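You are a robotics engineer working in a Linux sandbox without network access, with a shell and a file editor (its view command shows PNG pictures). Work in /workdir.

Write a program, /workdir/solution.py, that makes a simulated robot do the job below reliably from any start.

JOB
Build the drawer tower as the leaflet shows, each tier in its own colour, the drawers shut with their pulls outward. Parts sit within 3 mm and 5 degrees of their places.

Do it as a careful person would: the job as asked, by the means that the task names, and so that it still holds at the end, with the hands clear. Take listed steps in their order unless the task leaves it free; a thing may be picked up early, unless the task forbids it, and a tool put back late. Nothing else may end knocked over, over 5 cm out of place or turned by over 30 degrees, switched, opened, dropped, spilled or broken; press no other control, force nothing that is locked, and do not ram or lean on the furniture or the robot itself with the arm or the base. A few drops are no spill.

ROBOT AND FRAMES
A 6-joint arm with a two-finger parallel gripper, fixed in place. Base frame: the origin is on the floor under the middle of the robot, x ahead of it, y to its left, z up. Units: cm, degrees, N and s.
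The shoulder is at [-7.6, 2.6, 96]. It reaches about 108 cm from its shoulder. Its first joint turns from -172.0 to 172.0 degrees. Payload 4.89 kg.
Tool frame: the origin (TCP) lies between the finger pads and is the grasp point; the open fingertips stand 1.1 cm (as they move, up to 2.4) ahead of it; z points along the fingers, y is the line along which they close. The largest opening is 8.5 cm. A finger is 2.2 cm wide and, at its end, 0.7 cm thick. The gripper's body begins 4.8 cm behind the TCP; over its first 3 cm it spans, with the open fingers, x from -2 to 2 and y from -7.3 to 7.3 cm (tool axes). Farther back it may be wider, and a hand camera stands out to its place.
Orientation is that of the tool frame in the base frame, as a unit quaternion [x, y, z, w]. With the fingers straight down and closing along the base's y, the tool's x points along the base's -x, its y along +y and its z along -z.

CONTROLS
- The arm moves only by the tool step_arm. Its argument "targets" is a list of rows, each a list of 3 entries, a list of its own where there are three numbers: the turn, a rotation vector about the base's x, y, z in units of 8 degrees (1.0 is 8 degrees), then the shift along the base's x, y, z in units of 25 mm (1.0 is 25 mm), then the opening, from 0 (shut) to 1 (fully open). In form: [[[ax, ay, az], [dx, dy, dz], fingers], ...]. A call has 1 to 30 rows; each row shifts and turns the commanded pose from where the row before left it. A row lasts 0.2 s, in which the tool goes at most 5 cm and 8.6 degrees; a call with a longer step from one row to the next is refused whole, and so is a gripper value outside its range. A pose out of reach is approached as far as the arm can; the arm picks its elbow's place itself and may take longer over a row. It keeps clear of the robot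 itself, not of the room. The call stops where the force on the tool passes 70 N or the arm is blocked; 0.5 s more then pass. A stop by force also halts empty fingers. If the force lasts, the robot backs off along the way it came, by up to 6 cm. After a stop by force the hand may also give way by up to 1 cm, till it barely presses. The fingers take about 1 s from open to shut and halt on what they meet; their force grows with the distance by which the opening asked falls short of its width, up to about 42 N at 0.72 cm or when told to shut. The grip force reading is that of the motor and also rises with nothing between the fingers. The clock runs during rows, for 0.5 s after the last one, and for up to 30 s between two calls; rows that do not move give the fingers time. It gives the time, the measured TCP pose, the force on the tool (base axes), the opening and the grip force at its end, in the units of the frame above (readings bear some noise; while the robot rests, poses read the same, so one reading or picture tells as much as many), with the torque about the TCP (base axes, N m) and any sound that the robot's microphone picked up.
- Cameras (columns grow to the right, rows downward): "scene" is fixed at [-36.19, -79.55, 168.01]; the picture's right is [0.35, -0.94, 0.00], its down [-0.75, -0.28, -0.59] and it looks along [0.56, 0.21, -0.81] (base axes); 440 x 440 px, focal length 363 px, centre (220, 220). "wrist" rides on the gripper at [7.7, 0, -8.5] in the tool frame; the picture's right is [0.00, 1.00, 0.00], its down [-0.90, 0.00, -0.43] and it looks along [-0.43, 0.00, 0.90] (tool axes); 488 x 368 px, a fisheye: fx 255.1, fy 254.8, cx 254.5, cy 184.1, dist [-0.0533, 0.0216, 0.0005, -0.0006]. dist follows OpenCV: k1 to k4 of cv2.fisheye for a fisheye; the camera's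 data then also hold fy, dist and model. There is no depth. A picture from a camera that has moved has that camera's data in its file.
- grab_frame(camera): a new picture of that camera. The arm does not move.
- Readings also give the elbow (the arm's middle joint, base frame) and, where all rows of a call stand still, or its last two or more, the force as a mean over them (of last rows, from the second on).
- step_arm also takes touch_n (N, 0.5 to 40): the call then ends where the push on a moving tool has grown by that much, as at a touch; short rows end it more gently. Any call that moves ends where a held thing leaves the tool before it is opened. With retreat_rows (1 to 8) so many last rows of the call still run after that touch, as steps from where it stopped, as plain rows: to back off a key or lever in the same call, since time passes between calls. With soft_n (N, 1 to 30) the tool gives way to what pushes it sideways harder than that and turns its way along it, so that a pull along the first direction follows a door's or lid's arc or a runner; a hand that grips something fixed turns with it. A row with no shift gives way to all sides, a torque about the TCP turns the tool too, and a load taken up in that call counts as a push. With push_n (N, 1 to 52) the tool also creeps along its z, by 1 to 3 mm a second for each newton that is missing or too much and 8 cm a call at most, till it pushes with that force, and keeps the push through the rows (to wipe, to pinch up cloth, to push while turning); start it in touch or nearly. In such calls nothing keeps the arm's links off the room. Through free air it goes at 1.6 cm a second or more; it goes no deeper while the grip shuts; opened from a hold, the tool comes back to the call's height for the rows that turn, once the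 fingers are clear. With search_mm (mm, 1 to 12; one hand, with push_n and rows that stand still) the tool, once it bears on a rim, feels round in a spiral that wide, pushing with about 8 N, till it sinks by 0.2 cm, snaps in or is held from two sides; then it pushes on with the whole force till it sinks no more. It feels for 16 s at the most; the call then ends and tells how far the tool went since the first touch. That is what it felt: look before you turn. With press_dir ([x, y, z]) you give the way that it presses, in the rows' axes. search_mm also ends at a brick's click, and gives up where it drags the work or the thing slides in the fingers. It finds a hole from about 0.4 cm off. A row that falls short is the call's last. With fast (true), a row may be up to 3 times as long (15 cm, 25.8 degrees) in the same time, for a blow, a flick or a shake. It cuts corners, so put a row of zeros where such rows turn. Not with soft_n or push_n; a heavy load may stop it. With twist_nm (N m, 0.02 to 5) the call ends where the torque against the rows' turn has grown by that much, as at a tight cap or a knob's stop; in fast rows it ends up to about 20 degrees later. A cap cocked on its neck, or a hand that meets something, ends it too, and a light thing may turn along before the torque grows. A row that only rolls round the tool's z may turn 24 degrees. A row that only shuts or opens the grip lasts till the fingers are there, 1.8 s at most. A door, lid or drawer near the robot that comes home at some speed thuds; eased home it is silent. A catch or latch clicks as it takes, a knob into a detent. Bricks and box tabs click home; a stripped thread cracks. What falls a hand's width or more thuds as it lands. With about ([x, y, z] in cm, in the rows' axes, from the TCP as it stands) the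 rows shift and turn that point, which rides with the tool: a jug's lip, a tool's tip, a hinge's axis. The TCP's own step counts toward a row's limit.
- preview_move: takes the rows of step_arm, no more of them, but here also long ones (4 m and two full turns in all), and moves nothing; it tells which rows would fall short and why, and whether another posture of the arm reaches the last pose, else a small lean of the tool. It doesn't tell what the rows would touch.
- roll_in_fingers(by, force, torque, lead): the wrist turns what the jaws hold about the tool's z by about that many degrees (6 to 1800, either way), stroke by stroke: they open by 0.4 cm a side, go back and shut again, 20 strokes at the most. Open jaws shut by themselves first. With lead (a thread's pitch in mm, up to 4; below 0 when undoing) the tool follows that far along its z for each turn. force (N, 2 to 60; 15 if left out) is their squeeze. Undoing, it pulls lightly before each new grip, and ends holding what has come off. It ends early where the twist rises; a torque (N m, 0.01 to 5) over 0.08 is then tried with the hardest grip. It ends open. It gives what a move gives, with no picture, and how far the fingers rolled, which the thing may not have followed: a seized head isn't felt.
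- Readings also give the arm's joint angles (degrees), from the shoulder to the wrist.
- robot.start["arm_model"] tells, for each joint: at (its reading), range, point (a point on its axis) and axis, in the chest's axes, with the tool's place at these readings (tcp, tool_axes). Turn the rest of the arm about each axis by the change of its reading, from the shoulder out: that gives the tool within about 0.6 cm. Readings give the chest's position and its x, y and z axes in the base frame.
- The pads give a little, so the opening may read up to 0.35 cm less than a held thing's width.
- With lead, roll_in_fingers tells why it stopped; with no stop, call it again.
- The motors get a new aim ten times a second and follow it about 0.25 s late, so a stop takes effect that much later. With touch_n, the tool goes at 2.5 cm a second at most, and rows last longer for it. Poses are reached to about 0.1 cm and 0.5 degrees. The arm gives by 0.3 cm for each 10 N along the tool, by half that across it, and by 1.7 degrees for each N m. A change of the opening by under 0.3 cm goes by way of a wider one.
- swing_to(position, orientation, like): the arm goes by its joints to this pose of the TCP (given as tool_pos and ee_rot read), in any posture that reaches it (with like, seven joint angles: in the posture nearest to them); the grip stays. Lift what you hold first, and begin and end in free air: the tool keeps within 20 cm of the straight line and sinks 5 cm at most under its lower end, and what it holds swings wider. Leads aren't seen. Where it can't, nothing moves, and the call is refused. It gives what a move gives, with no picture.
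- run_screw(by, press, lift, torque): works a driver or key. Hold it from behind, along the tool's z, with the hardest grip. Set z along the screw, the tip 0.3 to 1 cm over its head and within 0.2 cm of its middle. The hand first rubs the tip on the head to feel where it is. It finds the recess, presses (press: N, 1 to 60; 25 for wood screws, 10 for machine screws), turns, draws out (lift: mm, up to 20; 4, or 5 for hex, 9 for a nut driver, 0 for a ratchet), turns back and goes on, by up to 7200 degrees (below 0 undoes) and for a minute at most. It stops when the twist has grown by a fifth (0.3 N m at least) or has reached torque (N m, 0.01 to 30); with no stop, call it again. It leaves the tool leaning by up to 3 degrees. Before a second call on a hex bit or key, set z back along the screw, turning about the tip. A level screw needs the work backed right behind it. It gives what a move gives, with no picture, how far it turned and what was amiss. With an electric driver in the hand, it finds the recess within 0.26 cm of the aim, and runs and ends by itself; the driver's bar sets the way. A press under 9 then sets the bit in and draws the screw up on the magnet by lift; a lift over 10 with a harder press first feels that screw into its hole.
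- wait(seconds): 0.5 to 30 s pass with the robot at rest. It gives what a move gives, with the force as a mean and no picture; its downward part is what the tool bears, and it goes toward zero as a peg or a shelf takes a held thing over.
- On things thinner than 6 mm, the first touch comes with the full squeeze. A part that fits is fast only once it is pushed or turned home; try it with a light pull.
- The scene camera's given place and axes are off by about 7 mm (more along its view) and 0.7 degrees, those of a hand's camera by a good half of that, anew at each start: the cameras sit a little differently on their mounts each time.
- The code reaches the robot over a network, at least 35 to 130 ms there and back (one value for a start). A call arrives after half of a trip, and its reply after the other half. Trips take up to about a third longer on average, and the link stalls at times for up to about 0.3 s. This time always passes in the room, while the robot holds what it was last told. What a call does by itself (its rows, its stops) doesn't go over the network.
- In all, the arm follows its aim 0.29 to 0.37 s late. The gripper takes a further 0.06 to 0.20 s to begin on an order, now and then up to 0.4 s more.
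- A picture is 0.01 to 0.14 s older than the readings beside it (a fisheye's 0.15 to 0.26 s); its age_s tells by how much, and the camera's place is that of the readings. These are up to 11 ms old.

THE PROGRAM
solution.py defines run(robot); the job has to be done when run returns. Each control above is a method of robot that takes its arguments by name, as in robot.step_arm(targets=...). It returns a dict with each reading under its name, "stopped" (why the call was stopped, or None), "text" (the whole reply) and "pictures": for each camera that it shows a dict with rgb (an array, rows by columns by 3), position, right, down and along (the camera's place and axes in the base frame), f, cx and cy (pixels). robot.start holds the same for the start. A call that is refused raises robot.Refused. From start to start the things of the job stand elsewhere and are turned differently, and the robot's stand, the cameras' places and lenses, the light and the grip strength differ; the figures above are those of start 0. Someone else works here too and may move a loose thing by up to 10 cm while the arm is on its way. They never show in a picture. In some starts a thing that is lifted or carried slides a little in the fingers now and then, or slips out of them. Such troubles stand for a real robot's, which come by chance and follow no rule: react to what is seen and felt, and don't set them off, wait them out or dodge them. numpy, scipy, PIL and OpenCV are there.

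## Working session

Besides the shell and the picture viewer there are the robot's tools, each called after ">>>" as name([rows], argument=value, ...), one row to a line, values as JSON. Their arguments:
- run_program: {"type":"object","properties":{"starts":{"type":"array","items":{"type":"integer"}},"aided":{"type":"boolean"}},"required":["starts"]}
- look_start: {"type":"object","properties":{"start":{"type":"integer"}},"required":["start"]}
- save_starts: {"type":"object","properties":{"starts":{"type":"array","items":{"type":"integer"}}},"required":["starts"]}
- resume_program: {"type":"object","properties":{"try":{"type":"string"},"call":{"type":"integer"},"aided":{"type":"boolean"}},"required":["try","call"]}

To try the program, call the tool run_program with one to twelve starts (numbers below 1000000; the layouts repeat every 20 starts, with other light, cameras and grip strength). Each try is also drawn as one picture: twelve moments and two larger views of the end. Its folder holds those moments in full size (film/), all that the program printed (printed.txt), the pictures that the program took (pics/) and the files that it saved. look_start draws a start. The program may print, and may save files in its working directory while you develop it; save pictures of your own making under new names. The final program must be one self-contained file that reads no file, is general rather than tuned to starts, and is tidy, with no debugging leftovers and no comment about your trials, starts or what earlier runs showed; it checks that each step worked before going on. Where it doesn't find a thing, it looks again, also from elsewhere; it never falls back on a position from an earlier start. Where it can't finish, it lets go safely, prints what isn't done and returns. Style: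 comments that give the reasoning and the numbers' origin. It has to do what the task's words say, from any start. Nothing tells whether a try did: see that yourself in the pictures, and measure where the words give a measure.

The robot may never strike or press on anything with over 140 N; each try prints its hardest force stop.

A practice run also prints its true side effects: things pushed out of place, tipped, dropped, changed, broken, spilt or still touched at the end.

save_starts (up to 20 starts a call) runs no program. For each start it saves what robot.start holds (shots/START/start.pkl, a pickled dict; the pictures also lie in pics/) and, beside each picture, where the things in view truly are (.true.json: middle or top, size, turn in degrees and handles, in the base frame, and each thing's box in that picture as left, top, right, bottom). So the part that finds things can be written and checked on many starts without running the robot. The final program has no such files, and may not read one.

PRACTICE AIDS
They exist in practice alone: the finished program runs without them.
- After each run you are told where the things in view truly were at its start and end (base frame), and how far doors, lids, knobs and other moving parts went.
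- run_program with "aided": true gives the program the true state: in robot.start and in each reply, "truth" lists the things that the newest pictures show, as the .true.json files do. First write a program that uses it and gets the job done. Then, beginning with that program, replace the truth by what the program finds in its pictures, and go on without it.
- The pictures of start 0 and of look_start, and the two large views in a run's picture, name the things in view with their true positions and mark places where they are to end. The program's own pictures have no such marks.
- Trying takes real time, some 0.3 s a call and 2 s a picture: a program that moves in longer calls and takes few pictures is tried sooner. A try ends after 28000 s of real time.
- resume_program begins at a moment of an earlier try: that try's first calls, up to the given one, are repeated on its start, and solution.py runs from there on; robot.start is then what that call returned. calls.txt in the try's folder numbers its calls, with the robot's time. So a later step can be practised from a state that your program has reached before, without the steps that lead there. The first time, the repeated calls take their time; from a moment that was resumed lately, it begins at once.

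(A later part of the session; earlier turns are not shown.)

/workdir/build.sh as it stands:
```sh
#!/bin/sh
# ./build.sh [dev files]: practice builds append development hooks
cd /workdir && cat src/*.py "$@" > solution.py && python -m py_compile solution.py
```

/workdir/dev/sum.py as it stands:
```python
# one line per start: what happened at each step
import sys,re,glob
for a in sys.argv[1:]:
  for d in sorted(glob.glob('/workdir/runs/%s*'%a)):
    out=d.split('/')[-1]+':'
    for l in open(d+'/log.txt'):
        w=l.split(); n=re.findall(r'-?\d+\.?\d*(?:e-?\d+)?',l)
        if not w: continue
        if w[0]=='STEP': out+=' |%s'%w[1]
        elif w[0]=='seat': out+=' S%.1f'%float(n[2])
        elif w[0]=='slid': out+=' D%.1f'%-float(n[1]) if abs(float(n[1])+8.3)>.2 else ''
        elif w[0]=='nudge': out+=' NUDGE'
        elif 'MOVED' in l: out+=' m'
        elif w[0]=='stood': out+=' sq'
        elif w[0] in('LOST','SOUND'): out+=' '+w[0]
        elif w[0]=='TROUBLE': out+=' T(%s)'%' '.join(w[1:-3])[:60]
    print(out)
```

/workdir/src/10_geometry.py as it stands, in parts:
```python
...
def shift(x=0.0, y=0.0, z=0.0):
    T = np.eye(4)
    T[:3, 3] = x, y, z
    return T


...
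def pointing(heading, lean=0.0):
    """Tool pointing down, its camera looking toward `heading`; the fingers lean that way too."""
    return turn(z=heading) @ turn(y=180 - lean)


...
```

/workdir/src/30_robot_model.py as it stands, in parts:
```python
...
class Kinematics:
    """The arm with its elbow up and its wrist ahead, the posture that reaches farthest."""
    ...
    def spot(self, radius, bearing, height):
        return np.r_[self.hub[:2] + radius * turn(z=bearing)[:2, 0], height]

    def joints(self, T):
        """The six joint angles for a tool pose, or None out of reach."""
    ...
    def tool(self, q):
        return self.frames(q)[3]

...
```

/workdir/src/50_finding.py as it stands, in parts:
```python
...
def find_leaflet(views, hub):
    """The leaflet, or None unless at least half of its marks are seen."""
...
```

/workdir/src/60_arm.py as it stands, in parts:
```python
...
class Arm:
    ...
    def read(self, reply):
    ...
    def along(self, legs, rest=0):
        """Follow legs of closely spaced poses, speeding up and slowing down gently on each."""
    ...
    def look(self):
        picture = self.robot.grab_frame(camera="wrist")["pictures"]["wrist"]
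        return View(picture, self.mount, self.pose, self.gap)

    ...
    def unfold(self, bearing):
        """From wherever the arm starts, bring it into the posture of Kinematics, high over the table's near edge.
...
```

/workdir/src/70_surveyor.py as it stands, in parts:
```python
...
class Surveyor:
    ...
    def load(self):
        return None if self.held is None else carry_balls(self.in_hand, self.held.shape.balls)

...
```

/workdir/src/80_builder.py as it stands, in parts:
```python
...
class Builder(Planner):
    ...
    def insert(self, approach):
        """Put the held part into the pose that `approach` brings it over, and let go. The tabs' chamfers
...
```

>>> run_program(starts=[1022,1037,1051,1036,1001,1010])

```text
start 1022: the program ran to its end; ended at 613 s after 341 calls; force stops 0; side effects: none; picture: runs/035_start1022/film.png
truly, at the start (base frame, cm): tower base middle [56.4, -68.7, 77.8], turned 1.0 degrees; side panel middle [36.5, -94.5, 78.6], turned 135.0 degrees; side panel middle [34.0, -92.0, 78.6], turned 135.0 degrees; wide drawer middle [67.7, -53.0, 77.6], turned -47.0 degrees; divider middle [21.4, -79.4, 77.3], turned 135.0 degrees; divider middle [19.3, -77.3, 77.3], turned 135.0 degrees; deck middle [65.7, -31.4, 78.2], turned -47.0 degrees; side panel middle [31.4, -89.5, 78.6], turned 135.0 degrees; side panel middle [28.9, -86.9, 78.6], turned 135.0 degrees; small drawer middle [44.1, -84.3, 77.6], turned 135.0 degrees; small drawer middle [38.1, -78.2, 77.6], turned 135.0 degrees; deck middle [77.4, -44.1, 78.2], turned -47.0 degrees; side panel middle [26.4, -84.4, 78.6], turned 135.0 degrees; side panel middle [23.8, -81.8, 78.6], turned 135.0 degrees; small drawer middle [27.4, -68.4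, 77.6], turned -67.0 degrees; small drawer middle [42.5, -55.3, 77.1], turned -7.0 degrees
truly, at the end (base frame, cm): tower base middle [57.5, -66.4, 77.8], turned -142.0 degrees; side panel middle [52.4, -70.5, 78.3], turned -142.0 degrees; side panel middle [62.7, -62.5, 78.3], turned -142.0 degrees; wide drawer middle [56.9, -65.9, 78.1], turned -142.0 degrees; deck middle [57.5, -66.6, 83.3], turned -142.0 degrees; side panel middle [52.4, -70.6, 83.7], turned -142.0 degrees; side panel middle [62.7, -62.6, 83.7], turned -142.0 degrees; small drawer middle [44.1, -84.3, 77.6], turned 135.0 degrees; small drawer middle [38.1, -78.2, 77.6], turned 135.0 degrees; deck middle [77.4, -44.1, 78.2], turned -47.0 degrees; side panel middle [26.4, -84.4, 78.6], turned 135.0 degrees; side panel middle [23.8, -81.8, 78.6], turned 135.0 degrees; small drawer middle [27.4, -68.4, 77.6], turned -67.0 degrees; small drawer middle [42.5, -55.3, 77.1], turned -7.0 degrees; tower lid middle [56.2, -40.2, 76.7], turned -47.0 degrees; pen cup middle [15.3, -86.8, 78.1], turned 94.0 degrees
Trouble: the blue deck cannot be reached.
Trouble: the blue deck cannot be reached.
Trouble: the blue deck cannot be reached.
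Trouble: the blue deck cannot be reached.
Trouble: the blue deck cannot be reached.
Trouble: the blue deck cannot be reached.
Trouble: the blue deck cannot be reached.
Stopped: 7 tries in a row failed. Not done: blue deck, blue side, blue side, blue top, white small drawer, white small drawer, blue small drawer, blue small drawer, pink cup.

start 1037: the program ran to its end; ended at 20 s after 25 calls; force stops 0; side effects: none; picture: runs/035_start1037/film.png
truly, at the start (base frame, cm): tower base middle [47.1, -67.0, 77.8], turned 111.0 degrees; side panel middle [29.5, -94.5, 78.6], turned 135.0 degrees; side panel middle [26.9, -92.0, 78.6], turned 135.0 degrees; wide drawer middle [58.8, -51.0, 77.6], turned -35.0 degrees; divider middle [14.3, -79.4, 77.3], turned 135.0 degrees; divider middle [12.2, -77.3, 77.3], turned 135.0 degrees; deck middle [57.0, -31.1, 78.2], turned -45.0 degrees; side panel middle [24.4, -89.5, 78.6], turned 135.0 degrees; side panel middle [21.8, -86.9, 78.6], turned 135.0 degrees; small drawer middle [33.9, -81.9, 77.6], turned 61.0 degrees; small drawer middle [26.4, -57.5, 77.1], turned 28.0 degrees; deck middle [69.0, -43.4, 78.2], turned -45.0 degrees; side panel middle [19.3, -84.4, 78.6], turned 135.0 degrees; side panel middle [16.7, -81.8, 78.6], turned 135.0 degrees; small drawer middle [24.9, -72.1, 77.6], turned 135.0 degrees; small drawer middle [18.8, -66.0, 77.6], turned 135.0 degrees
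truly, at the end (base frame, cm): tower base middle [47.1, -67.0, 77.8], turned 111.0 degrees; side panel middle [29.5, -94.5, 78.6], turned 135.0 degrees; side panel middle [26.9, -92.0, 78.6], turned 135.0 degrees; wide drawer middle [58.8, -51.0, 77.6], turned -35.0 degrees; divider middle [14.3, -79.4, 77.3], turned 135.0 degrees; divider middle [12.2, -77.3, 77.3], turned 135.0 degrees; deck middle [57.0, -31.1, 78.2], turned -45.0 degrees; side panel middle [24.4, -89.5, 78.6], turned 135.0 degrees; side panel middle [21.8, -86.9, 78.6], turned 135.0 degrees; small drawer middle [33.9, -81.9, 77.6], turned 61.0 degrees; small drawer middle [26.4, -57.5, 77.1], turned 28.0 degrees; deck middle [69.0, -43.4, 78.2], turned -45.0 degrees; side panel middle [19.3, -84.4, 78.6], turned 135.0 degrees; side panel middle [16.7, -81.8, 78.6], turned 135.0 degrees; small drawer middle [24.9, -72.1, 77.6], turned 135.0 degrees; small drawer middle [18.8, -66.0, 77.6], turned 135.0 degrees
Trouble: the arm did not unfold.
Trouble: the arm did not unfold.
Trouble: the arm is out of reach.
Trouble: the arm is out of reach.
Trouble: the arm is out of reach.
Trouble: the arm is out of reach.
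Trouble: the arm is out of reach.
Stopped: 7 tries in a row failed. Not done: pink base, pink side, pink side, pink wide drawer, yellow divider, yellow divider, white deck, white side, white side, blue deck, blue side, blue side, blue top, white small drawer, white small drawer, blue small drawer, blue small drawer, pink cup.
The hand could not be taken away: the arm is out of reach.

start 1051: the program ran to its end; ended at 1014 s after 648 calls; force stops 0; side effects: none; picture: runs/035_start1051/film.png
truly, at the start (base frame, cm): tower base middle [39.5, -54.1, 77.8], turned -118.0 degrees; side panel middle [21.5, -87.7, 78.6], turned 136.0 degrees; side panel middle [18.9, -85.3, 78.6], turned 136.0 degrees; wide drawer middle [29.8, -37.9, 77.1], turned -141.0 degrees; divider middle [6.0, -73.0, 77.3], turned 136.0 degrees; divider middle [3.9, -70.9, 77.3], turned 136.0 degrees; deck middle [54.9, -21.5, 78.2], turned -44.0 degrees; side panel middle [16.3, -82.8, 78.6], turned 136.0 degrees; side panel middle [13.7, -80.3, 78.6], turned 136.0 degrees; small drawer middle [28.9, -77.3, 77.6], turned 136.0 degrees; small drawer middle [22.6, -71.3, 77.6], turned 136.0 degrees; deck middle [67.4, -33.4, 78.2], turned -44.0 degrees; side panel middle [11.1, -77.8, 78.6], turned 136.0 degrees; side panel middle [8.5, -75.3, 78.6], turned 136.0 degrees; small drawer middle [21.7, -49.6, 77.1], turned 55.0 degrees; small drawer middle [10.2, -59.5, 77.6], turned 136.0 degrees
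truly, at the end (base frame, cm): tower base middle [40.1, -53.0, 77.8], turned -147.0 degrees; side panel middle [34.7, -56.6, 78.3], turned -147.0 degrees; side panel middle [45.7, -49.4, 78.3], turned -147.0 degrees; wide drawer middle [39.7, -52.3, 78.1], turned -147.0 degrees; deck middle [40.2, -53.0, 83.3], turned -147.0 degrees; side panel middle [34.8, -56.6, 83.7], turned -147.0 degrees; side panel middle [45.8, -49.5, 83.7], turned -147.0 degrees; small drawer middle [37.2, -54.1, 83.5], turned -147.0 degrees; small drawer middle [42.3, -50.7, 83.5], turned -147.0 degrees; deck middle [40.3, -53.1, 88.7], turned -147.0 degrees; side panel middle [34.8, -56.6, 89.1], turned -147.0 degrees; side panel middle [45.8, -49.4, 89.1], turned -147.0 degrees; small drawer middle [37.3, -54.0, 88.9], turned -147.0 degrees; small drawer middle [42.5, -50.6, 88.9], turned -147.0 degrees; tower lid middle [40.3, -53.0, 92.6], turned -147.0 degrees; pen cup middle [38.7, -56.5, 95.3], turned -57.0 degrees
The tower is built and its drawers are shut.

start 1036: the program ran to its end; ended at 1055 s after 595 calls; force stops 0; side effects: none; picture: runs/035_start1036/film.png
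truly, at the start (base frame, cm): tower base middle [35.6, -57.3, 77.8], turned -8.0 degrees; side panel middle [25.9, -91.0, 78.6], turned 135.0 degrees; side panel middle [23.4, -88.5, 78.6], turned 135.0 degrees; wide drawer middle [61.0, -48.3, 77.6], turned -47.0 degrees; divider middle [10.8, -75.9, 77.3], turned 135.0 degrees; divider middle [8.7, -73.8, 77.3], turned 135.0 degrees; deck middle [58.8, -26.7, 78.2], turned -47.0 degrees; side panel middle [20.8, -85.9, 78.6], turned 135.0 degrees; side panel middle [18.3, -83.4, 78.6], turned 135.0 degrees; small drawer middle [52.8, -64.8, 77.1], turned -79.0 degrees; small drawer middle [27.5, -74.6, 77.6], turned 135.0 degrees; deck middle [70.6, -39.2, 78.2], turned -47.0 degrees; side panel middle [15.8, -80.8, 78.6], turned 135.0 degrees; side panel middle [13.2, -78.3, 78.6], turned 135.0 degrees; small drawer middle [21.4, -68.6, 77.6], turned 135.0 degrees; small drawer middle [15.3, -62.5, 77.6], turned 135.0 degrees
truly, at the end (base frame, cm): tower base middle [38.1, -54.2, 77.8], turned -149.0 degrees; side panel middle [32.5, -57.6, 78.3], turned -149.0 degrees; side panel middle [43.8, -50.9, 78.3], turned -149.0 degrees; wide drawer middle [37.7, -53.6, 78.1], turned -149.0 degrees; deck middle [38.1, -54.3, 83.3], turned -149.0 degrees; side panel middle [32.5, -57.7, 83.7], turned -149.0 degrees; side panel middle [43.8, -51.0, 83.7], turned -149.0 degrees; small drawer middle [35.0, -55.3, 83.5], turned -149.0 degrees; small drawer middle [40.4, -52.0, 83.5], turned -149.0 degrees; deck middle [38.2, -54.4, 88.7], turned -149.0 degrees; side panel middle [32.5, -57.8, 89.1], turned -149.0 degrees; side panel middle [43.8, -51.1, 89.1], turned -149.0 degrees; small drawer middle [35.0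, -55.3, 88.9], turned -150.0 degrees; small drawer middle [40.3, -52.1, 88.9], turned -149.0 degrees; tower lid middle [38.1, -54.5, 92.6], turned -149.0 degrees; pen cup middle [36.4, -57.9, 95.3], turned 30.0 degrees
The tower is built and its drawers are shut.

start 1001: the program ran to its end; ended at 998 s after 593 calls; force stops 0; side effects: none; picture: runs/035_start1001/film.png
truly, at the start (base frame, cm): tower base middle [40.0, -70.0, 77.8], turned -88.0 degrees; side panel middle [20.0, -96.5, 78.6], turned 138.0 degrees; side panel middle [17.3, -94.1, 78.6], turned 138.0 degrees; wide drawer middle [55.2, -49.5, 77.6], turned 37.0 degrees; divider middle [4.2, -82.1, 77.3], turned 138.0 degrees; divider middle [1.9, -80.1, 77.3], turned 138.0 degrees; deck middle [54.9, -29.6, 78.2], turned -48.0 degrees; side panel middle [14.7, -91.6, 78.6], turned 138.0 degrees; side panel middle [12.0, -89.2, 78.6], turned 138.0 degrees; small drawer middle [22.4, -81.6, 77.6], turned -149.0 degrees; small drawer middle [23.6, -58.8, 77.1], turned 51.0 degrees; deck middle [66.3, -42.5, 78.2], turned -48.0 degrees; side panel middle [9.3, -86.8, 78.6], turned 138.0 degrees; side panel middle [6.7, -84.4, 78.6], turned 138.0 degrees; small drawer middle [32.3, -49.9, 77.1], turned 119.0 degrees; small drawer middle [8.0, -68.5, 77.6], turned 138.0 degrees
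truly, at the end (base frame, cm): tower base middle [42.1, -62.4, 77.8], turned -150.0 degrees; side panel middle [36.5, -65.7, 78.3], turned -150.0 degrees; side panel middle [47.8, -59.2, 78.3], turned -150.0 degrees; wide drawer middle [41.7, -61.8, 78.1], turned -150.0 degrees; deck middle [42.2, -62.5, 83.3], turned -150.0 degrees; side panel middle [36.5, -65.8, 83.7], turned -150.0 degrees; side panel middle [47.8, -59.2, 83.7], turned -150.0 degrees; small drawer middle [44.4, -60.3, 83.5], turned -150.0 degrees; small drawer middle [39.1, -63.3, 83.5], turned -150.0 degrees; deck middle [42.2, -62.5, 88.7], turned -150.0 degrees; side panel middle [36.5, -65.8, 89.1], turned -150.0 degrees; side panel middle [47.8, -59.2, 89.1], turned -150.0 degrees; small drawer middle [44.5, -60.2, 88.9], turned -150.0 degrees; small drawer middle [39.1, -63.4, 88.9], turned -150.0 degrees; tower lid middle [42.1, -62.5, 92.6], turned -150.0 degrees; pen cup middle [40.4, -65.8, 95.3], turned -60.0 degrees
The tower is built and its drawers are shut.

start 1010: the program ran to its end; ended at 949 s after 567 calls; force stops 0; side effects: none; picture: runs/035_start1010/film.png
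truly, at the start (base frame, cm): tower base middle [64.8, -13.8, 77.8], turned 135.0 degrees; side panel middle [71.2, -51.0, 78.6], turned 173.0 degrees; side panel middle [67.6, -50.5, 78.6], turned 173.0 degrees; wide drawer middle [66.4, 9.6, 77.6], turned 3.0 degrees; divider middle [49.9, -48.4, 77.3], turned 173.0 degrees; divider middle [47.0, -48.0, 77.3], turned 173.0 degrees; deck middle [48.5, 21.7, 78.2], turned 3.0 degrees; side panel middle [64.0, -50.1, 78.6], turned 173.0 degrees; side panel middle [60.5, -49.7, 78.6], turned 173.0 degrees; small drawer middle [70.8, -38.2, 77.6], turned 173.0 degrees; small drawer middle [62.3, -37.1, 77.6], turned 173.0 degrees; deck middle [65.7, 22.7, 78.2], turned 3.0 degrees; side panel middle [56.9, -49.2, 78.6], turned 173.0 degrees; side panel middle [53.3, -48.8, 78.6], turned 173.0 degrees; small drawer middle [46.4, -16.6, 77.1], turned -41.0 degrees; small drawer middle [45.2, -35.1, 77.6], turned 173.0 degrees
truly, at the end (base frame, cm): tower base middle [63.9, -8.5, 77.8], turned -98.0 degrees; side panel middle [63.0, -15.0, 78.3], turned -98.0 degrees; side panel middle [64.9, -2.0, 78.3], turned -98.0 degrees; wide drawer middle [63.1, -8.4, 78.1], turned -98.0 degrees; deck middle [64.0, -8.5, 83.3], turned -98.0 degrees; side panel middle [63.1, -15.0, 83.7], turned -98.0 degrees; side panel middle [65.0, -2.1, 83.7], turned -98.0 degrees; small drawer middle [62.8, -11.4, 83.5], turned -98.0 degrees; small drawer middle [63.7, -5.4, 83.5], turned -98.0 degrees; deck middle [64.1, -8.6, 88.7], turned -98.0 degrees; side panel middle [63.1, -15.1, 89.1], turned -98.0 degrees; side panel middle [65.0, -2.1, 89.1], turned -98.0 degrees; small drawer middle [63.7, -5.4, 88.9], turned -98.0 degrees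; small drawer middle [62.8, -11.6, 88.9], turned -98.0 degrees; tower lid middle [64.0, -8.6, 92.6], turned -98.0 degrees; pen cup middle [65.7, -12.1, 95.3], turned 172.0 degrees
The tower is built and its drawers are shut.
```

```bash
cd /workdir; python dev/sum.py 035; cat runs/035_start1037/calls.txt | head -40; grep -E "^(place|plan|STEP)" runs/035_start1022/log.txt | head -40
```

```text
035_start1001: |0 |1 S-0.0 |2 m m sq S0.5 S0.0 |3 S4.6 S0.2 |4 S0.1 |5 S0.1 |6 S0.0 |7 S-0.0 |8 S-0.0 |9 S0.0 |10 m sq m S-0.0 |11 S-0.0 |12 m S0.0 |13 D3.2 |14 m |14 D3.2 |15 D3.9 |16 m D3.9 |17 m S0.0
035_start1010: |0 |1 S0.0 |2 S0.0 |3 S0.1 |4 S0.1 |5 S0.1 |6 S0.0 |7 S0.0 |8 S0.0 |9 S0.0 |10 S0.7 S0.0 |11 S-0.0 |12 S0.1 |13 m D3.2 |14 D3.3 |15 m D8.8 D3.8 |16 D3.8 |17 S0.1
035_start1022: |0 |1 S0.1 |2 S-0.0 |3 S0.1 |4 S0.2 |5 S0.1 |6 S0.1 |7 S0.0 |8 S0.0 |9 T(the blue deck cannot be reached) T(the blue deck cannot be reached) T(the blue deck cannot be reached) T(the blue deck cannot be reached) T(the blue deck cannot be reached) T(the blue deck cannot be reached) T(the blue deck cannot be reached)
035_start1036: |0 |1 S0.7 S0.0 |2 S0.1 |3 S0.1 |4 m m S0.1 |5 m S-0.1 |6 S0.1 |7 S0.0 |8 S0.1 |9 S0.1 |10 S0.0 |11 S0.5 S0.0 |12 S0.0 |13 D9.0 D9.0 D3.2 |14 D3.4 |15 D8.9 D8.9 D3.9 |16 D9.4 D9.3 D3.7 |17 S0.0
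035_start1037: T(the arm did not unfold) T(the arm did not unfold) T(the arm is out of reach) T(the arm is out of reach) T(the arm is out of reach) T(the arm is out of reach) T(the arm is out of reach)
035_start1051: |0 |1 S0.0 |2 S-0.0 |3 S0.1 |4 S0.1 |5 m S-0.0 |6 S0.0 |7 S-0.0 |8 S-0.0 |9 S0.1 |10 S-0.0 |11 S0.7 S-0.0 |12 S0.0 |13 D3.3 |14 D3.2 |15 D3.7 |16 |16 D8.7 D3.9 |17 S1.7 S0.1
1 0.1 s grab_frame
2 5.6 s swing_to
3 7.4 s swing_to
4 9.0 s swing_to
5 10.3 s swing_to
6 12.2 s swing_to
7 14.0 s step_arm
8 15.1 s step_arm
9 16.1 s step_arm
10 17.1 s step_arm
11 18.2 s step_arm
12 19.6 s step_arm
STEP 0 ('base', 'pink') 61.5 call 28
place 145 1.6 84.0 -52 0 3.2
place 119 1.9 81.0 -52 0 2.8
place 102 2.9 81.0 -55 0 3.5
place 84 3.2 84.0 -55 0 3.2
place 72 3.8 78.0 -52 0 1.5
place 63 4.4 79.5 -53 30 3.5
place 52 4.8 82.5 -53 -30 2.9
place 42 5.8 78.0 -55 0 0.7
place 38 5.9 82.5 -52 30 1.8
place 33 6.2 82.5 -55 30 2.6
place 27 6.4 76.5 -52 30 1.4
place 23 6.9 79.5 -52 -30 1.1
place 19 7.7 79.5 -57 0 0.7
place 13 7.8 79.5 -56 30 1.8
place 7 9.1 81.0 -56 -30 1.1
place 4 9.8 82.5 -57 15 0.5
place 2 10.0 84.0 -56 -30 0.7
place 0 10.1 85.5 -56 30 0.7
STEP 1 ('side', 'pink') 117.9 call 52
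plan pink side 3.0 [-74.14  76.61  23.37 115.67 115.9   57.27] [-57.83  49.93  83.41 163.22  87.15  -4.94]
STEP 2 ('side', 'pink') 161.8 call 80
plan pink side 6.0 [ -71.44   83.12   15.58  122.48  123.38 -122.47] [-69.31  50.95  89.22 178.91  79.13 166.77]
STEP 3 ('wide drawer', 'pink') 212.0 call 106
plan pink wide drawer 0.0 [-52.95  53.5   60.97 114.47  90.    -5.61] [-61.97  50.94  65.2  116.14  90.    80.12]
STEP 4 ('divider', 'yellow') 257.5 call 133
plan yellow divider 0.0 [-90.12  50.45  67.95 118.41  90.    44.84] [-60.1   57.98  51.94 109.92  90.    -8.01]
STEP 5 ('divider', 'yellow') 304.7 call 164
plan yellow divider 0.0 [-88.6   53.78  61.44 115.22  90.    46.7 ] [-62.84  57.88  52.15 110.03  90.   -10.85]
STEP 6 ('deck', 'white') 348.2 call 192
plan white deck 0.0 [-35.17  39.99  88.65 128.64  90.    12.27] [-60.92  66.22  29.62  95.84  90.    81.19]
STEP 7 ('side', 'white') 396.8 call 225
plan white side 0.0 [-83.86  70.33  27.77  98.11  90.    51.35] [-56.95  56.2   48.26 104.46  90.    -4.89]
STEP 8 ('side', 'white') 444.8 call 257
plan white side 1.0 [-80.08  74.07  21.94 101.77  98.19  54.69] [-66.67  50.32  62.45 122.46  87.51 -14.29]
STEP 9 ('deck', 'blue') 483.4 call 280
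```

View /workdir/runs/035_start1037/film.png

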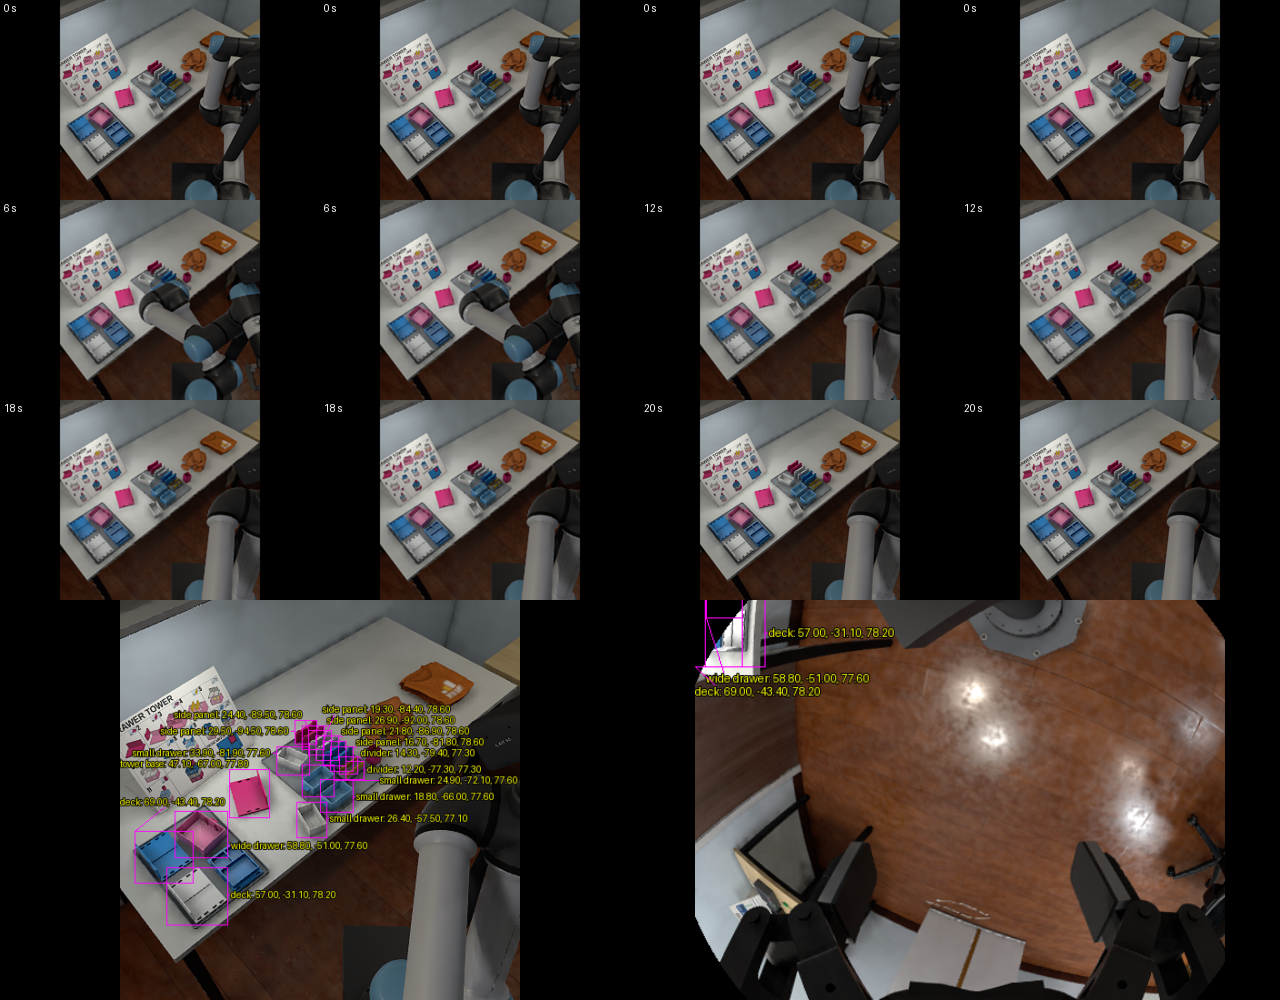

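```bash
cd /workdir; head -14 runs/030_start0/calls.txt; cat > dev/e40.py <<'E'

def run(robot):
    b=Builder(robot); b.find_leaflet(); a=b.arm; k=a.kinematics
    print(np.array(robot.start['arm_model']['range']).tolist())
    bearing=b.ahead+20
    begin = a.joints
    goal = k.joints(shift(*k.spot(50, bearing, 106)) @ pointing(bearing))
    raised = np.r_[begin[0], -30, begin[2], begin[2] - 30, begin[4:]]
    turned = np.r_[goal[0], raised[1:4], goal[4:]]
    for q in [*np.linspace(begin, raised, 4)[1:], *np.linspace(raised, turned, 5)[1:], *np.linspace(turned, goal, 3)[1:]]:
        pose = k.tool(q)
        try:
            a.read(robot.swing_to(position=list(pose[:3, 3]), like=list(np.insert(q, 2, 0)), orientation=list(Rotation.from_matrix(pose[:3, :3]).as_quat())))
            print(q.round(),pose[:3,3].round(),'->',a.joints.round(),a.stopped)
        except robot.Refused as r:
            print(q.round(),pose[:3,3].round(),'REFUSED',str(r)[:300])
E
./build.sh dev/hook.py dev/e40.py
```

```text
1 0.1 s grab_frame
2 6.2 s swing_to
3 7.9 s swing_to
4 9.5 s swing_to
5 11.1 s swing_to
6 12.5 s swing_to
7 16.9 s step_arm
8 17.1 s grab_frame
9 20.1 s step_arm
10 20.2 s grab_frame
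11 23.9 s step_arm
12 24.0 s grab_frame
13 26.7 s step_arm
14 26.8 s grab_frame
```

>>> run_program(starts=[1037])

```text
start 1037: the program ran to its end; ended at 6 s after 10 calls; force stops 0; side effects: none; picture: runs/036_start1037/film.png
truly, at the start (base frame, cm): tower base middle [47.1, -67.0, 77.8], turned 111.0 degrees; side panel middle [29.5, -94.5, 78.6], turned 135.0 degrees; side panel middle [26.9, -92.0, 78.6], turned 135.0 degrees; wide drawer middle [58.8, -51.0, 77.6], turned -35.0 degrees; divider middle [14.3, -79.4, 77.3], turned 135.0 degrees; divider middle [12.2, -77.3, 77.3], turned 135.0 degrees; deck middle [57.0, -31.1, 78.2], turned -45.0 degrees; side panel middle [24.4, -89.5, 78.6], turned 135.0 degrees; side panel middle [21.8, -86.9, 78.6], turned 135.0 degrees; small drawer middle [33.9, -81.9, 77.6], turned 61.0 degrees; small drawer middle [26.4, -57.5, 77.1], turned 28.0 degrees; deck middle [69.0, -43.4, 78.2], turned -45.0 degrees; side panel middle [19.3, -84.4, 78.6], turned 135.0 degrees; side panel middle [16.7, -81.8, 78.6], turned 135.0 degrees; small drawer middle [24.9, -72.1, 77.6], turned 135.0 degrees; small drawer middle [18.8, -66.0, 77.6], turned 135.0 degrees
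truly, at the end (base frame, cm): tower base middle [47.1, -67.0, 77.8], turned 111.0 degrees; side panel middle [29.5, -94.5, 78.6], turned 135.0 degrees; side panel middle [26.9, -92.0, 78.6], turned 135.0 degrees; wide drawer middle [58.8, -51.0, 77.6], turned -35.0 degrees; deck middle [57.0, -31.1, 78.2], turned -45.0 degrees; side panel middle [24.4, -89.5, 78.6], turned 135.0 degrees; side panel middle [21.8, -86.9, 78.6], turned 135.0 degrees; small drawer middle [33.9, -81.9, 77.6], turned 61.0 degrees; deck middle [69.0, -43.4, 78.2], turned -45.0 degrees; side panel middle [19.3, -84.4, 78.6], turned 135.0 degrees; side panel middle [16.7, -81.8, 78.6], turned 135.0 degrees; small drawer middle [24.9, -72.1, 77.6], turned 135.0 degrees; tower lid middle [47.7, -40.2, 76.7], turned -45.0 degrees; pen cup middle [5.4, -84.1, 78.1], turned 126.0 degrees
[[-170.0, 170.0], [-95.0, 112.0], [0.0, 0.0], [2.0, 164.0], [-66.0, 273.0], [-170.0, 170.0], [-175.0, 175.0]]
[ 81. -70.  81.  11.  90.  81.] [-11. -20. 125.] REFUSED it found no way there; nothing moved
[ 81. -50.  81.  31.  90.  81.] [ -8.  -0. 133.] REFUSED it found no way there; nothing moved
[ 81. -30.  81.  51.  90.  81.] [ -4.  21. 133.] -> [126. -68. 124. 139. 114.  31.] the arm was blocked (hand on the robot's body); the commanded pose is now the measured one
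[ 49. -30.  81.  51.  90.  57.] [  9.  23. 133.] REFUSED it found no way there; nothing moved
[ 16. -30.  81.  51.  90.  33.] [ 21.  18. 133.] REFUSED it found no way there; nothing moved
[-16. -30.  81.  51.  90.   9.] [ 28.   8. 133.] REFUSED it found no way there; nothing moved
[-49. -30.  81.  51.  90. -16.] [ 29.  -5. 133.] REFUSED it found no way there; nothing moved
[-49. -15.  92.  77.  90. -16.] [ 41. -19. 122.] REFUSED it found no way there; nothing moved
[-49.  -0. 102. 102.  90. -16.] [ 48. -27. 106.] REFUSED it found no way there; nothing moved
```

```bash
cd /workdir; ls runs/036_start1037/film runs/035_start1037/film; python - <<'E'
import cv2,numpy as np,glob
fs=['shots/1037/pics/000_scene.png','shots/1037/pics/000_wrist.png','shots/1034/pics/000_scene.png','shots/1046/pics/000_scene.png','shots/1025/pics/000_wrist.png','shots/1043/pics/000_scene.png']
ims=[cv2.resize(cv2.imread(f),(440,440 if 'scene' in f else 332)) for f in fs]
ims=[np.vstack([i,np.zeros((440-len(i),440,3),np.uint8)]) for i in ims]
ims=[(255*(i/255.)**.6).astype(np.uint8) for i in ims]
cv2.imwrite('v/a.png',np.vstack([np.hstack(ims[:3]),np.hstack(ims[3:])]))
E
```

```text
runs/035_start1037/film:
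00_0s.png
01_0s.png
02_0s.png
03_0s.png
04_6s.png
05_6s.png
06_12s.png
07_12s.png
08_18s.png
09_18s.png
10_20s.png
11_20s.png

runs/036_start1037/film:
00_0s.png
01_0s.png
02_0s.png
03_0s.png
04_0s.png
05_0s.png
06_5s.png
07_5s.png
08_5s.png
09_5s.png
10_6s.png
11_6s.png
```

View /workdir/v/a.png

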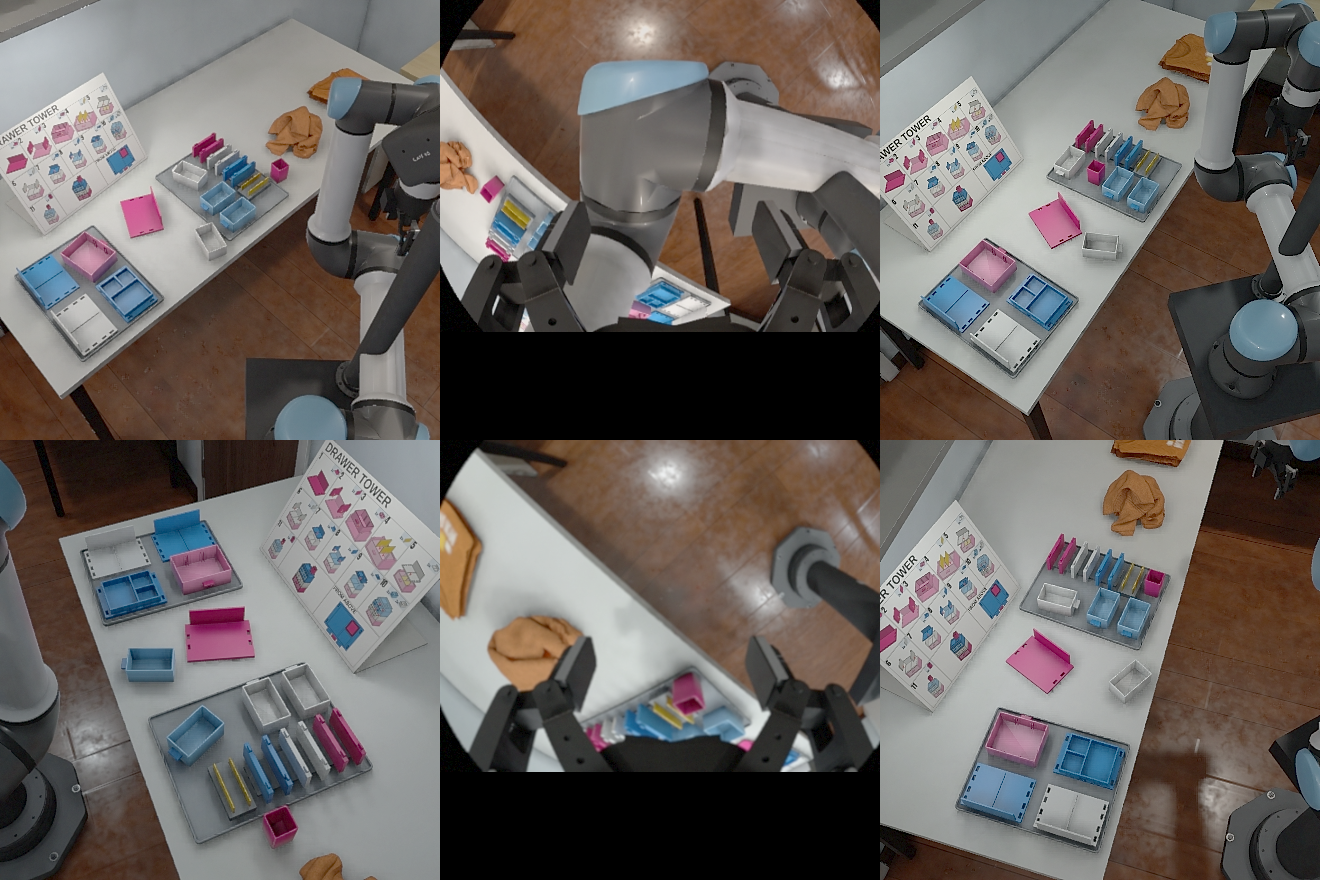

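View /workdir/runs/036_start1037/film.png

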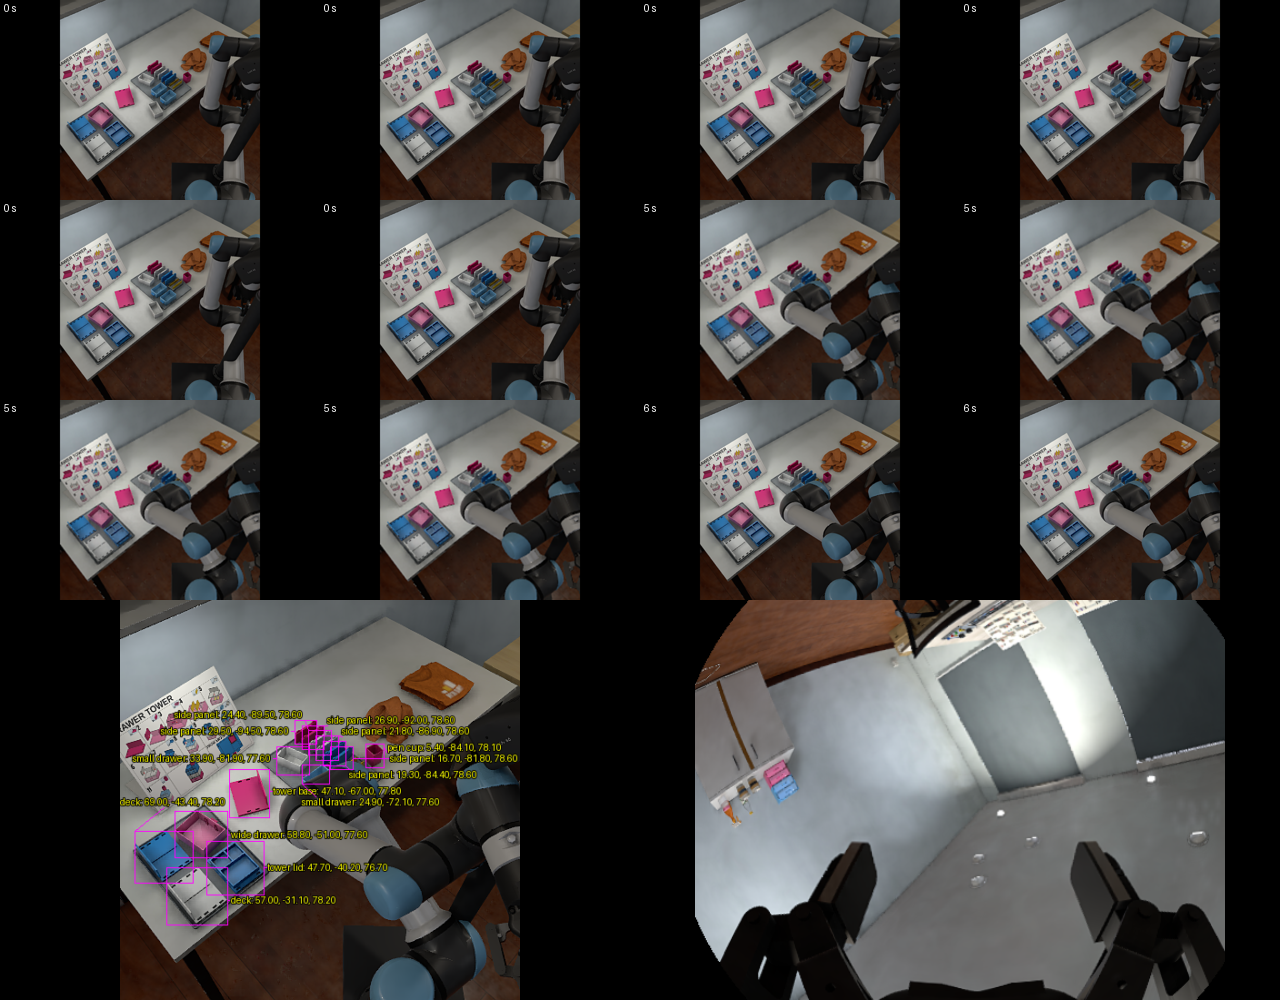

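```bash
cd /workdir; python - <<'E'
import pickle,glob,numpy as np
np.set_printoptions(precision=0,suppress=True,linewidth=170)
rows=[]
for f in sorted(glob.glob('shots/*/start.pkl')):
    s=pickle.load(open(f,'rb')); c=s['pictures']['scene']; p=np.array(c['position'])
    rows.append('%s cam%s b%d r%d J1 %d%s'%(f.split('/')[1],p,np.degrees(np.arctan2(p[1],p[0])),np.hypot(*p[:2]),s['joint angles'][0],' FLIP' if s['joint angles'][1]<-45 else ''))
for i in range(0,len(rows),3): print(' | '.join(rows[i:i+3]))
print(s.keys()); print(s['arm_model'])
E
```

```text
0 cam[-36. -80. 168.] b-114 r87 J1 79 FLIP | 1 cam[-23. -94. 162.] b-103 r96 J1 -83 | 10 cam[ 25. -77. 156.] b-71 r80 J1 -14
1000 cam[ 57. -15. 167.] b-14 r58 J1 -112 | 1001 cam[-21. -93. 164.] b-102 r95 J1 -95 | 1002 cam[ -20. -102.  142.] b-100 r103 J1 -62
1003 cam[-23. -60. 157.] b-111 r64 J1 -113 | 1004 cam[ 54.  44. 154.] b39 r69 J1 -91 | 1005 cam[ 67. -10. 167.] b-8 r67 J1 -110
1006 cam[-22. -78. 162.] b-105 r81 J1 -67 | 1007 cam[ 71.   4. 158.] b3 r71 J1 -111 | 1008 cam[ 70.  12. 146.] b9 r71 J1 -88
1009 cam[ 64.  -3. 161.] b-2 r64 J1 -102 | 1010 cam[ 30. -62. 169.] b-64 r68 J1 -11 | 1011 cam[-93. -81. 196.] b-139 r123 J1 -52
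1012 cam[-19. -66. 164.] b-105 r68 J1 -50 | 1013 cam[ 53.   9. 153.] b10 r53 J1 -97 | 1014 cam[-44. -79. 183.] b-118 r90 J1 -48
1015 cam[-26. -68. 156.] b-111 r72 J1 -70 | 1016 cam[ 54.  21. 137.] b21 r57 J1 -111 | 1017 cam[-16. -76. 164.] b-101 r77 J1 -56
1018 cam[ 74. -13. 160.] b-10 r75 J1 -52 | 1019 cam[-36. -64. 154.] b-119 r73 J1 -47 | 1020 cam[ 64.  21. 182.] b18 r67 J1 -113
1021 cam[-12. -92. 171.] b-97 r93 J1 -82 | 1022 cam[ 82.  10. 146.] b7 r82 J1 -115 | 1023 cam[ 80.  -4. 156.] b-2 r80 J1 -106
1024 cam[ 32.  51. 138.] b58 r59 J1 -65 | 1025 cam[ 46.  24. 145.] b27 r51 J1 -119 | 1026 cam[ 61.  17. 139.] b15 r63 J1 -114
1027 cam[-27. -74. 152.] b-110 r78 J1 -67 | 1028 cam[ 75.  20. 188.] b15 r77 J1 -114 | 1029 cam[-46. -77. 143.] b-121 r90 J1 -94
1030 cam[ 41. -80. 158.] b-62 r89 J1 -22 | 1031 cam[ 71.  21. 136.] b16 r73 J1 -99 | 1032 cam[-64. -49. 166.] b-142 r80 J1 -69
1033 cam[ 45.  -1. 164.] b-1 r45 J1 -110 | 1034 cam[ 46.  33. 195.] b35 r57 J1 83 FLIP | 1035 cam[ 71.  12. 137.] b9 r72 J1 -50
1036 cam[ 49.  16. 151.] b17 r50 J1 -113 | 1037 cam[ 22.  26. 193.] b50 r33 J1 81 FLIP | 1038 cam[ 71.   6. 142.] b4 r70 J1 -87
1039 cam[-24. -62. 166.] b-111 r66 J1 -45 | 1040 cam[ 62.  32. 174.] b27 r69 J1 -111 | 1041 cam[-38. -81. 152.] b-115 r89 J1 -89
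1042 cam[-24. -66. 156.] b-109 r70 J1 -114 | 1043 cam[ 77.   4. 205.] b3 r77 J1 -116 | 1044 cam[ 41.  52. 141.] b51 r66 J1 -92
1045 cam[ 56.  21. 191.] b20 r59 J1 -97 | 1046 cam[-25. -81. 160.] b-107 r85 J1 80 FLIP | 1047 cam[-24. -61. 160.] b-111 r65 J1 -113
1048 cam[-38. -82. 138.] b-115 r90 J1 -103 | 1049 cam[ 52.  -0. 163.] b0 r52 J1 -110 | 1050 cam[ 24. -76. 158.] b-72 r79 J1 -92
1051 cam[ 32.  15. 158.] b25 r35 J1 -114 | 1052 cam[-19. -56. 165.] b-108 r58 J1 -41 | 1053 cam[ 74.  -3. 156.] b-2 r73 J1 -40
1054 cam[-13. -61. 167.] b-101 r62 J1 -62 | 1055 cam[ 65.  -5. 163.] b-4 r65 J1 -114 | 1056 cam[ 68.  23. 190.] b18 r72 J1 81 FLIP
1057 cam[ 57.   1. 154.] b1 r56 J1 -111 | 1058 cam[-42. -73. 143.] b-119 r84 J1 -68 | 11 cam[ 61.   4. 161.] b3 r60 J1 -111
12 cam[ 85.  38. 169.] b24 r93 J1 -94 | 13 cam[-33. -81. 141.] b-112 r87 J1 -61 | 14 cam[ 67.  21. 143.] b17 r70 J1 -107
15 cam[ -24. -104.  141.] b-103 r106 J1 -43 | 16 cam[ 54.  -3. 164.] b-2 r54 J1 -107 | 17 cam[-20. -83. 159.] b-103 r85 J1 -113
18 cam[ 72.  -4. 153.] b-2 r72 J1 -49 | 19 cam[ -22. -104.  146.] b-101 r106 J1 -88 | 2 cam[ 66.  15. 136.] b12 r67 J1 -92
22 cam[ 75.  17. 142.] b12 r77 J1 -113 | 3 cam[ 72.  12. 143.] b9 r72 J1 -99 | 4 cam[ 34.  40. 156.] b50 r52 J1 -96
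5 cam[-29. -87. 147.] b-108 r91 J1 -65 | 6 cam[-22. -67. 165.] b-108 r70 J1 -74 | 7 cam[-28. -80. 149.] b-109 r84 J1 -44
8 cam[ 60.  19. 194.] b17 r63 J1 -106 | 9 cam[-36. -82. 156.] b-114 r89 J1 -68
dict_keys(['stopped', 'text', 'time', 'tool_pos', 'ee_rot', 'force', 'torque', 'finger_gap', 'finger_force', 'joint angles', 'elbow', 'chest position', 'chest axes', 'pictures', 'arm_model'])
{'at': [-68.06, 7.71, 0.0, 98.37, 106.07, 90.0, -68.06], 'range': [[-170.0, 170.0], [-95.0, 112.0], [0.0, 0.0], [2.0, 164.0], [-66.0, 273.0], [-170.0, 170.0], [-175.0, 175.0]], 'point': [[6.0, 0.0, 0.0], [18.8, 5.16, 0.0], [18.8, 5.16, 0.0], [8.78, -5.03, 42.12], [22.85, -39.97, 31.26], [34.63, -35.22, 31.26], [38.37, -44.5, 21.26]], 'axis': [[0.0, 0.0, 1.0], [0.9276, 0.3736, 0.0], [0.0, 0.0, 0.0], [0.9276, 0.3736, 0.0], [-0.9276, -0.3736, 0.0], [-0.3736, 0.9276, 0.0001], [0.0, 0.0001, -1.0]], 'slides': [False, False, False, False, False, False, False], 'tcp': [38.37, -44.5, 7.06], 'tool_axes': [[-1.0, 0.0, 0.0], [0.0, 1.0, 0.0001], [0.0, 0.0001, -1.0]]}
```

```bash
cd /workdir; cat > dev/e41.py <<'E'

def run(robot):
    b=Builder(robot); b.find_leaflet(); a=b.arm; k=a.kinematics
    a.unfold(-30)
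    for i,q in enumerate(([-20,0,90,120,150,0],[-10,10,60,100,155,0],[-40,20,60,50,150,0],[10,10,90,130,150,20],[-60,20,50,0,135,0])):
        q=np.array(q,float)
        a.along([[k.tool(x) for x in np.linspace(a.joints,q,60)[1:]]],rest=3)
        v=b.look(); print(a.joints,a.pose[:3,3],a.pose[:3,2])
E
./build.sh dev/hook.py dev/e41.py; python - <<'E'
exec(open('/workdir/dev/lib.py').read())
k=Kinematics(pickle.load(open('shots/1002/start.pkl','rb')))
for q in ([-20,0,90,120,150,0],[-10,10,60,100,155,0],[-40,20,60,50,150,0],[10,10,90,130,150,20],[-60,20,50,0,135,0],[-20,0,90,120,30,0],[-40,20,60,50,30,0]):
    T=k.tool(np.array(q,float)); print(q,T[:3,3],T[:3,2],T[:3,0])
E
```

```text
[-20, 0, 90, 120, 150, 0] [ 54.08 -25.55 133.02] [-0.06 -0.9  -0.43] [-0.81  0.3  -0.5 ]
[-10, 10, 60, 100, 155, 0] [ 61.63 -18.49 147.4 ] [ 0.05 -0.93 -0.37] [-0.85  0.15 -0.5 ]
[-40, 20, 60, 50, 150, 0] [ 43.85 -41.64 127.27] [-0.75 -0.5  -0.43] [-0.66  0.56  0.5 ]
[10, 10, 90, 130, 150, 20] [ 67.09   3.08 125.56] [ 0.4  -0.81 -0.43] [-0.69  0.05 -0.73]
[-60, 20, 50, 0, 135, 0] [ 22.14 -35.4  134.1 ] [-0.94  0.22 -0.24] [-0.17  0.3   0.94]
[-20, 0, 90, 120, 30, 0] [ 68.41  13.84 133.02] [ 0.53  0.73 -0.43] [-0.81  0.3  -0.5 ]
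[-40, 20, 60, 50, 30, 0] [ 70.79  -9.53 127.27] [ 0.37  0.82 -0.43] [-0.66  0.56  0.5 ]
```

```bash
cd /workdir; sed -i 's/enumerate((\[-20.*)):/enumerate(([-20,0,90,100,140,0],[-10,10,70,40,145,0],[-35,20,60,30,140,0],[-60,20,60,20,140,0],[-60,20,50,0,135,0])):/' dev/e41.py; cat dev/e41.py; ./build.sh dev/hook.py dev/e41.py
```

```text
def run(robot):
    b=Builder(robot); b.find_leaflet(); a=b.arm; k=a.kinematics
    a.unfold(-30)
    for i,q in enumerate(([-20,0,90,100,140,0],[-10,10,70,40,145,0],[-35,20,60,30,140,0],[-60,20,60,20,140,0],[-60,20,50,0,135,0])):
        q=np.array(q,float)
        a.along([[k.tool(x) for x in np.linspace(a.joints,q,60)[1:]]],rest=3)
        v=b.look(); print(a.joints,a.pose[:3,3],a.pose[:3,2])
```

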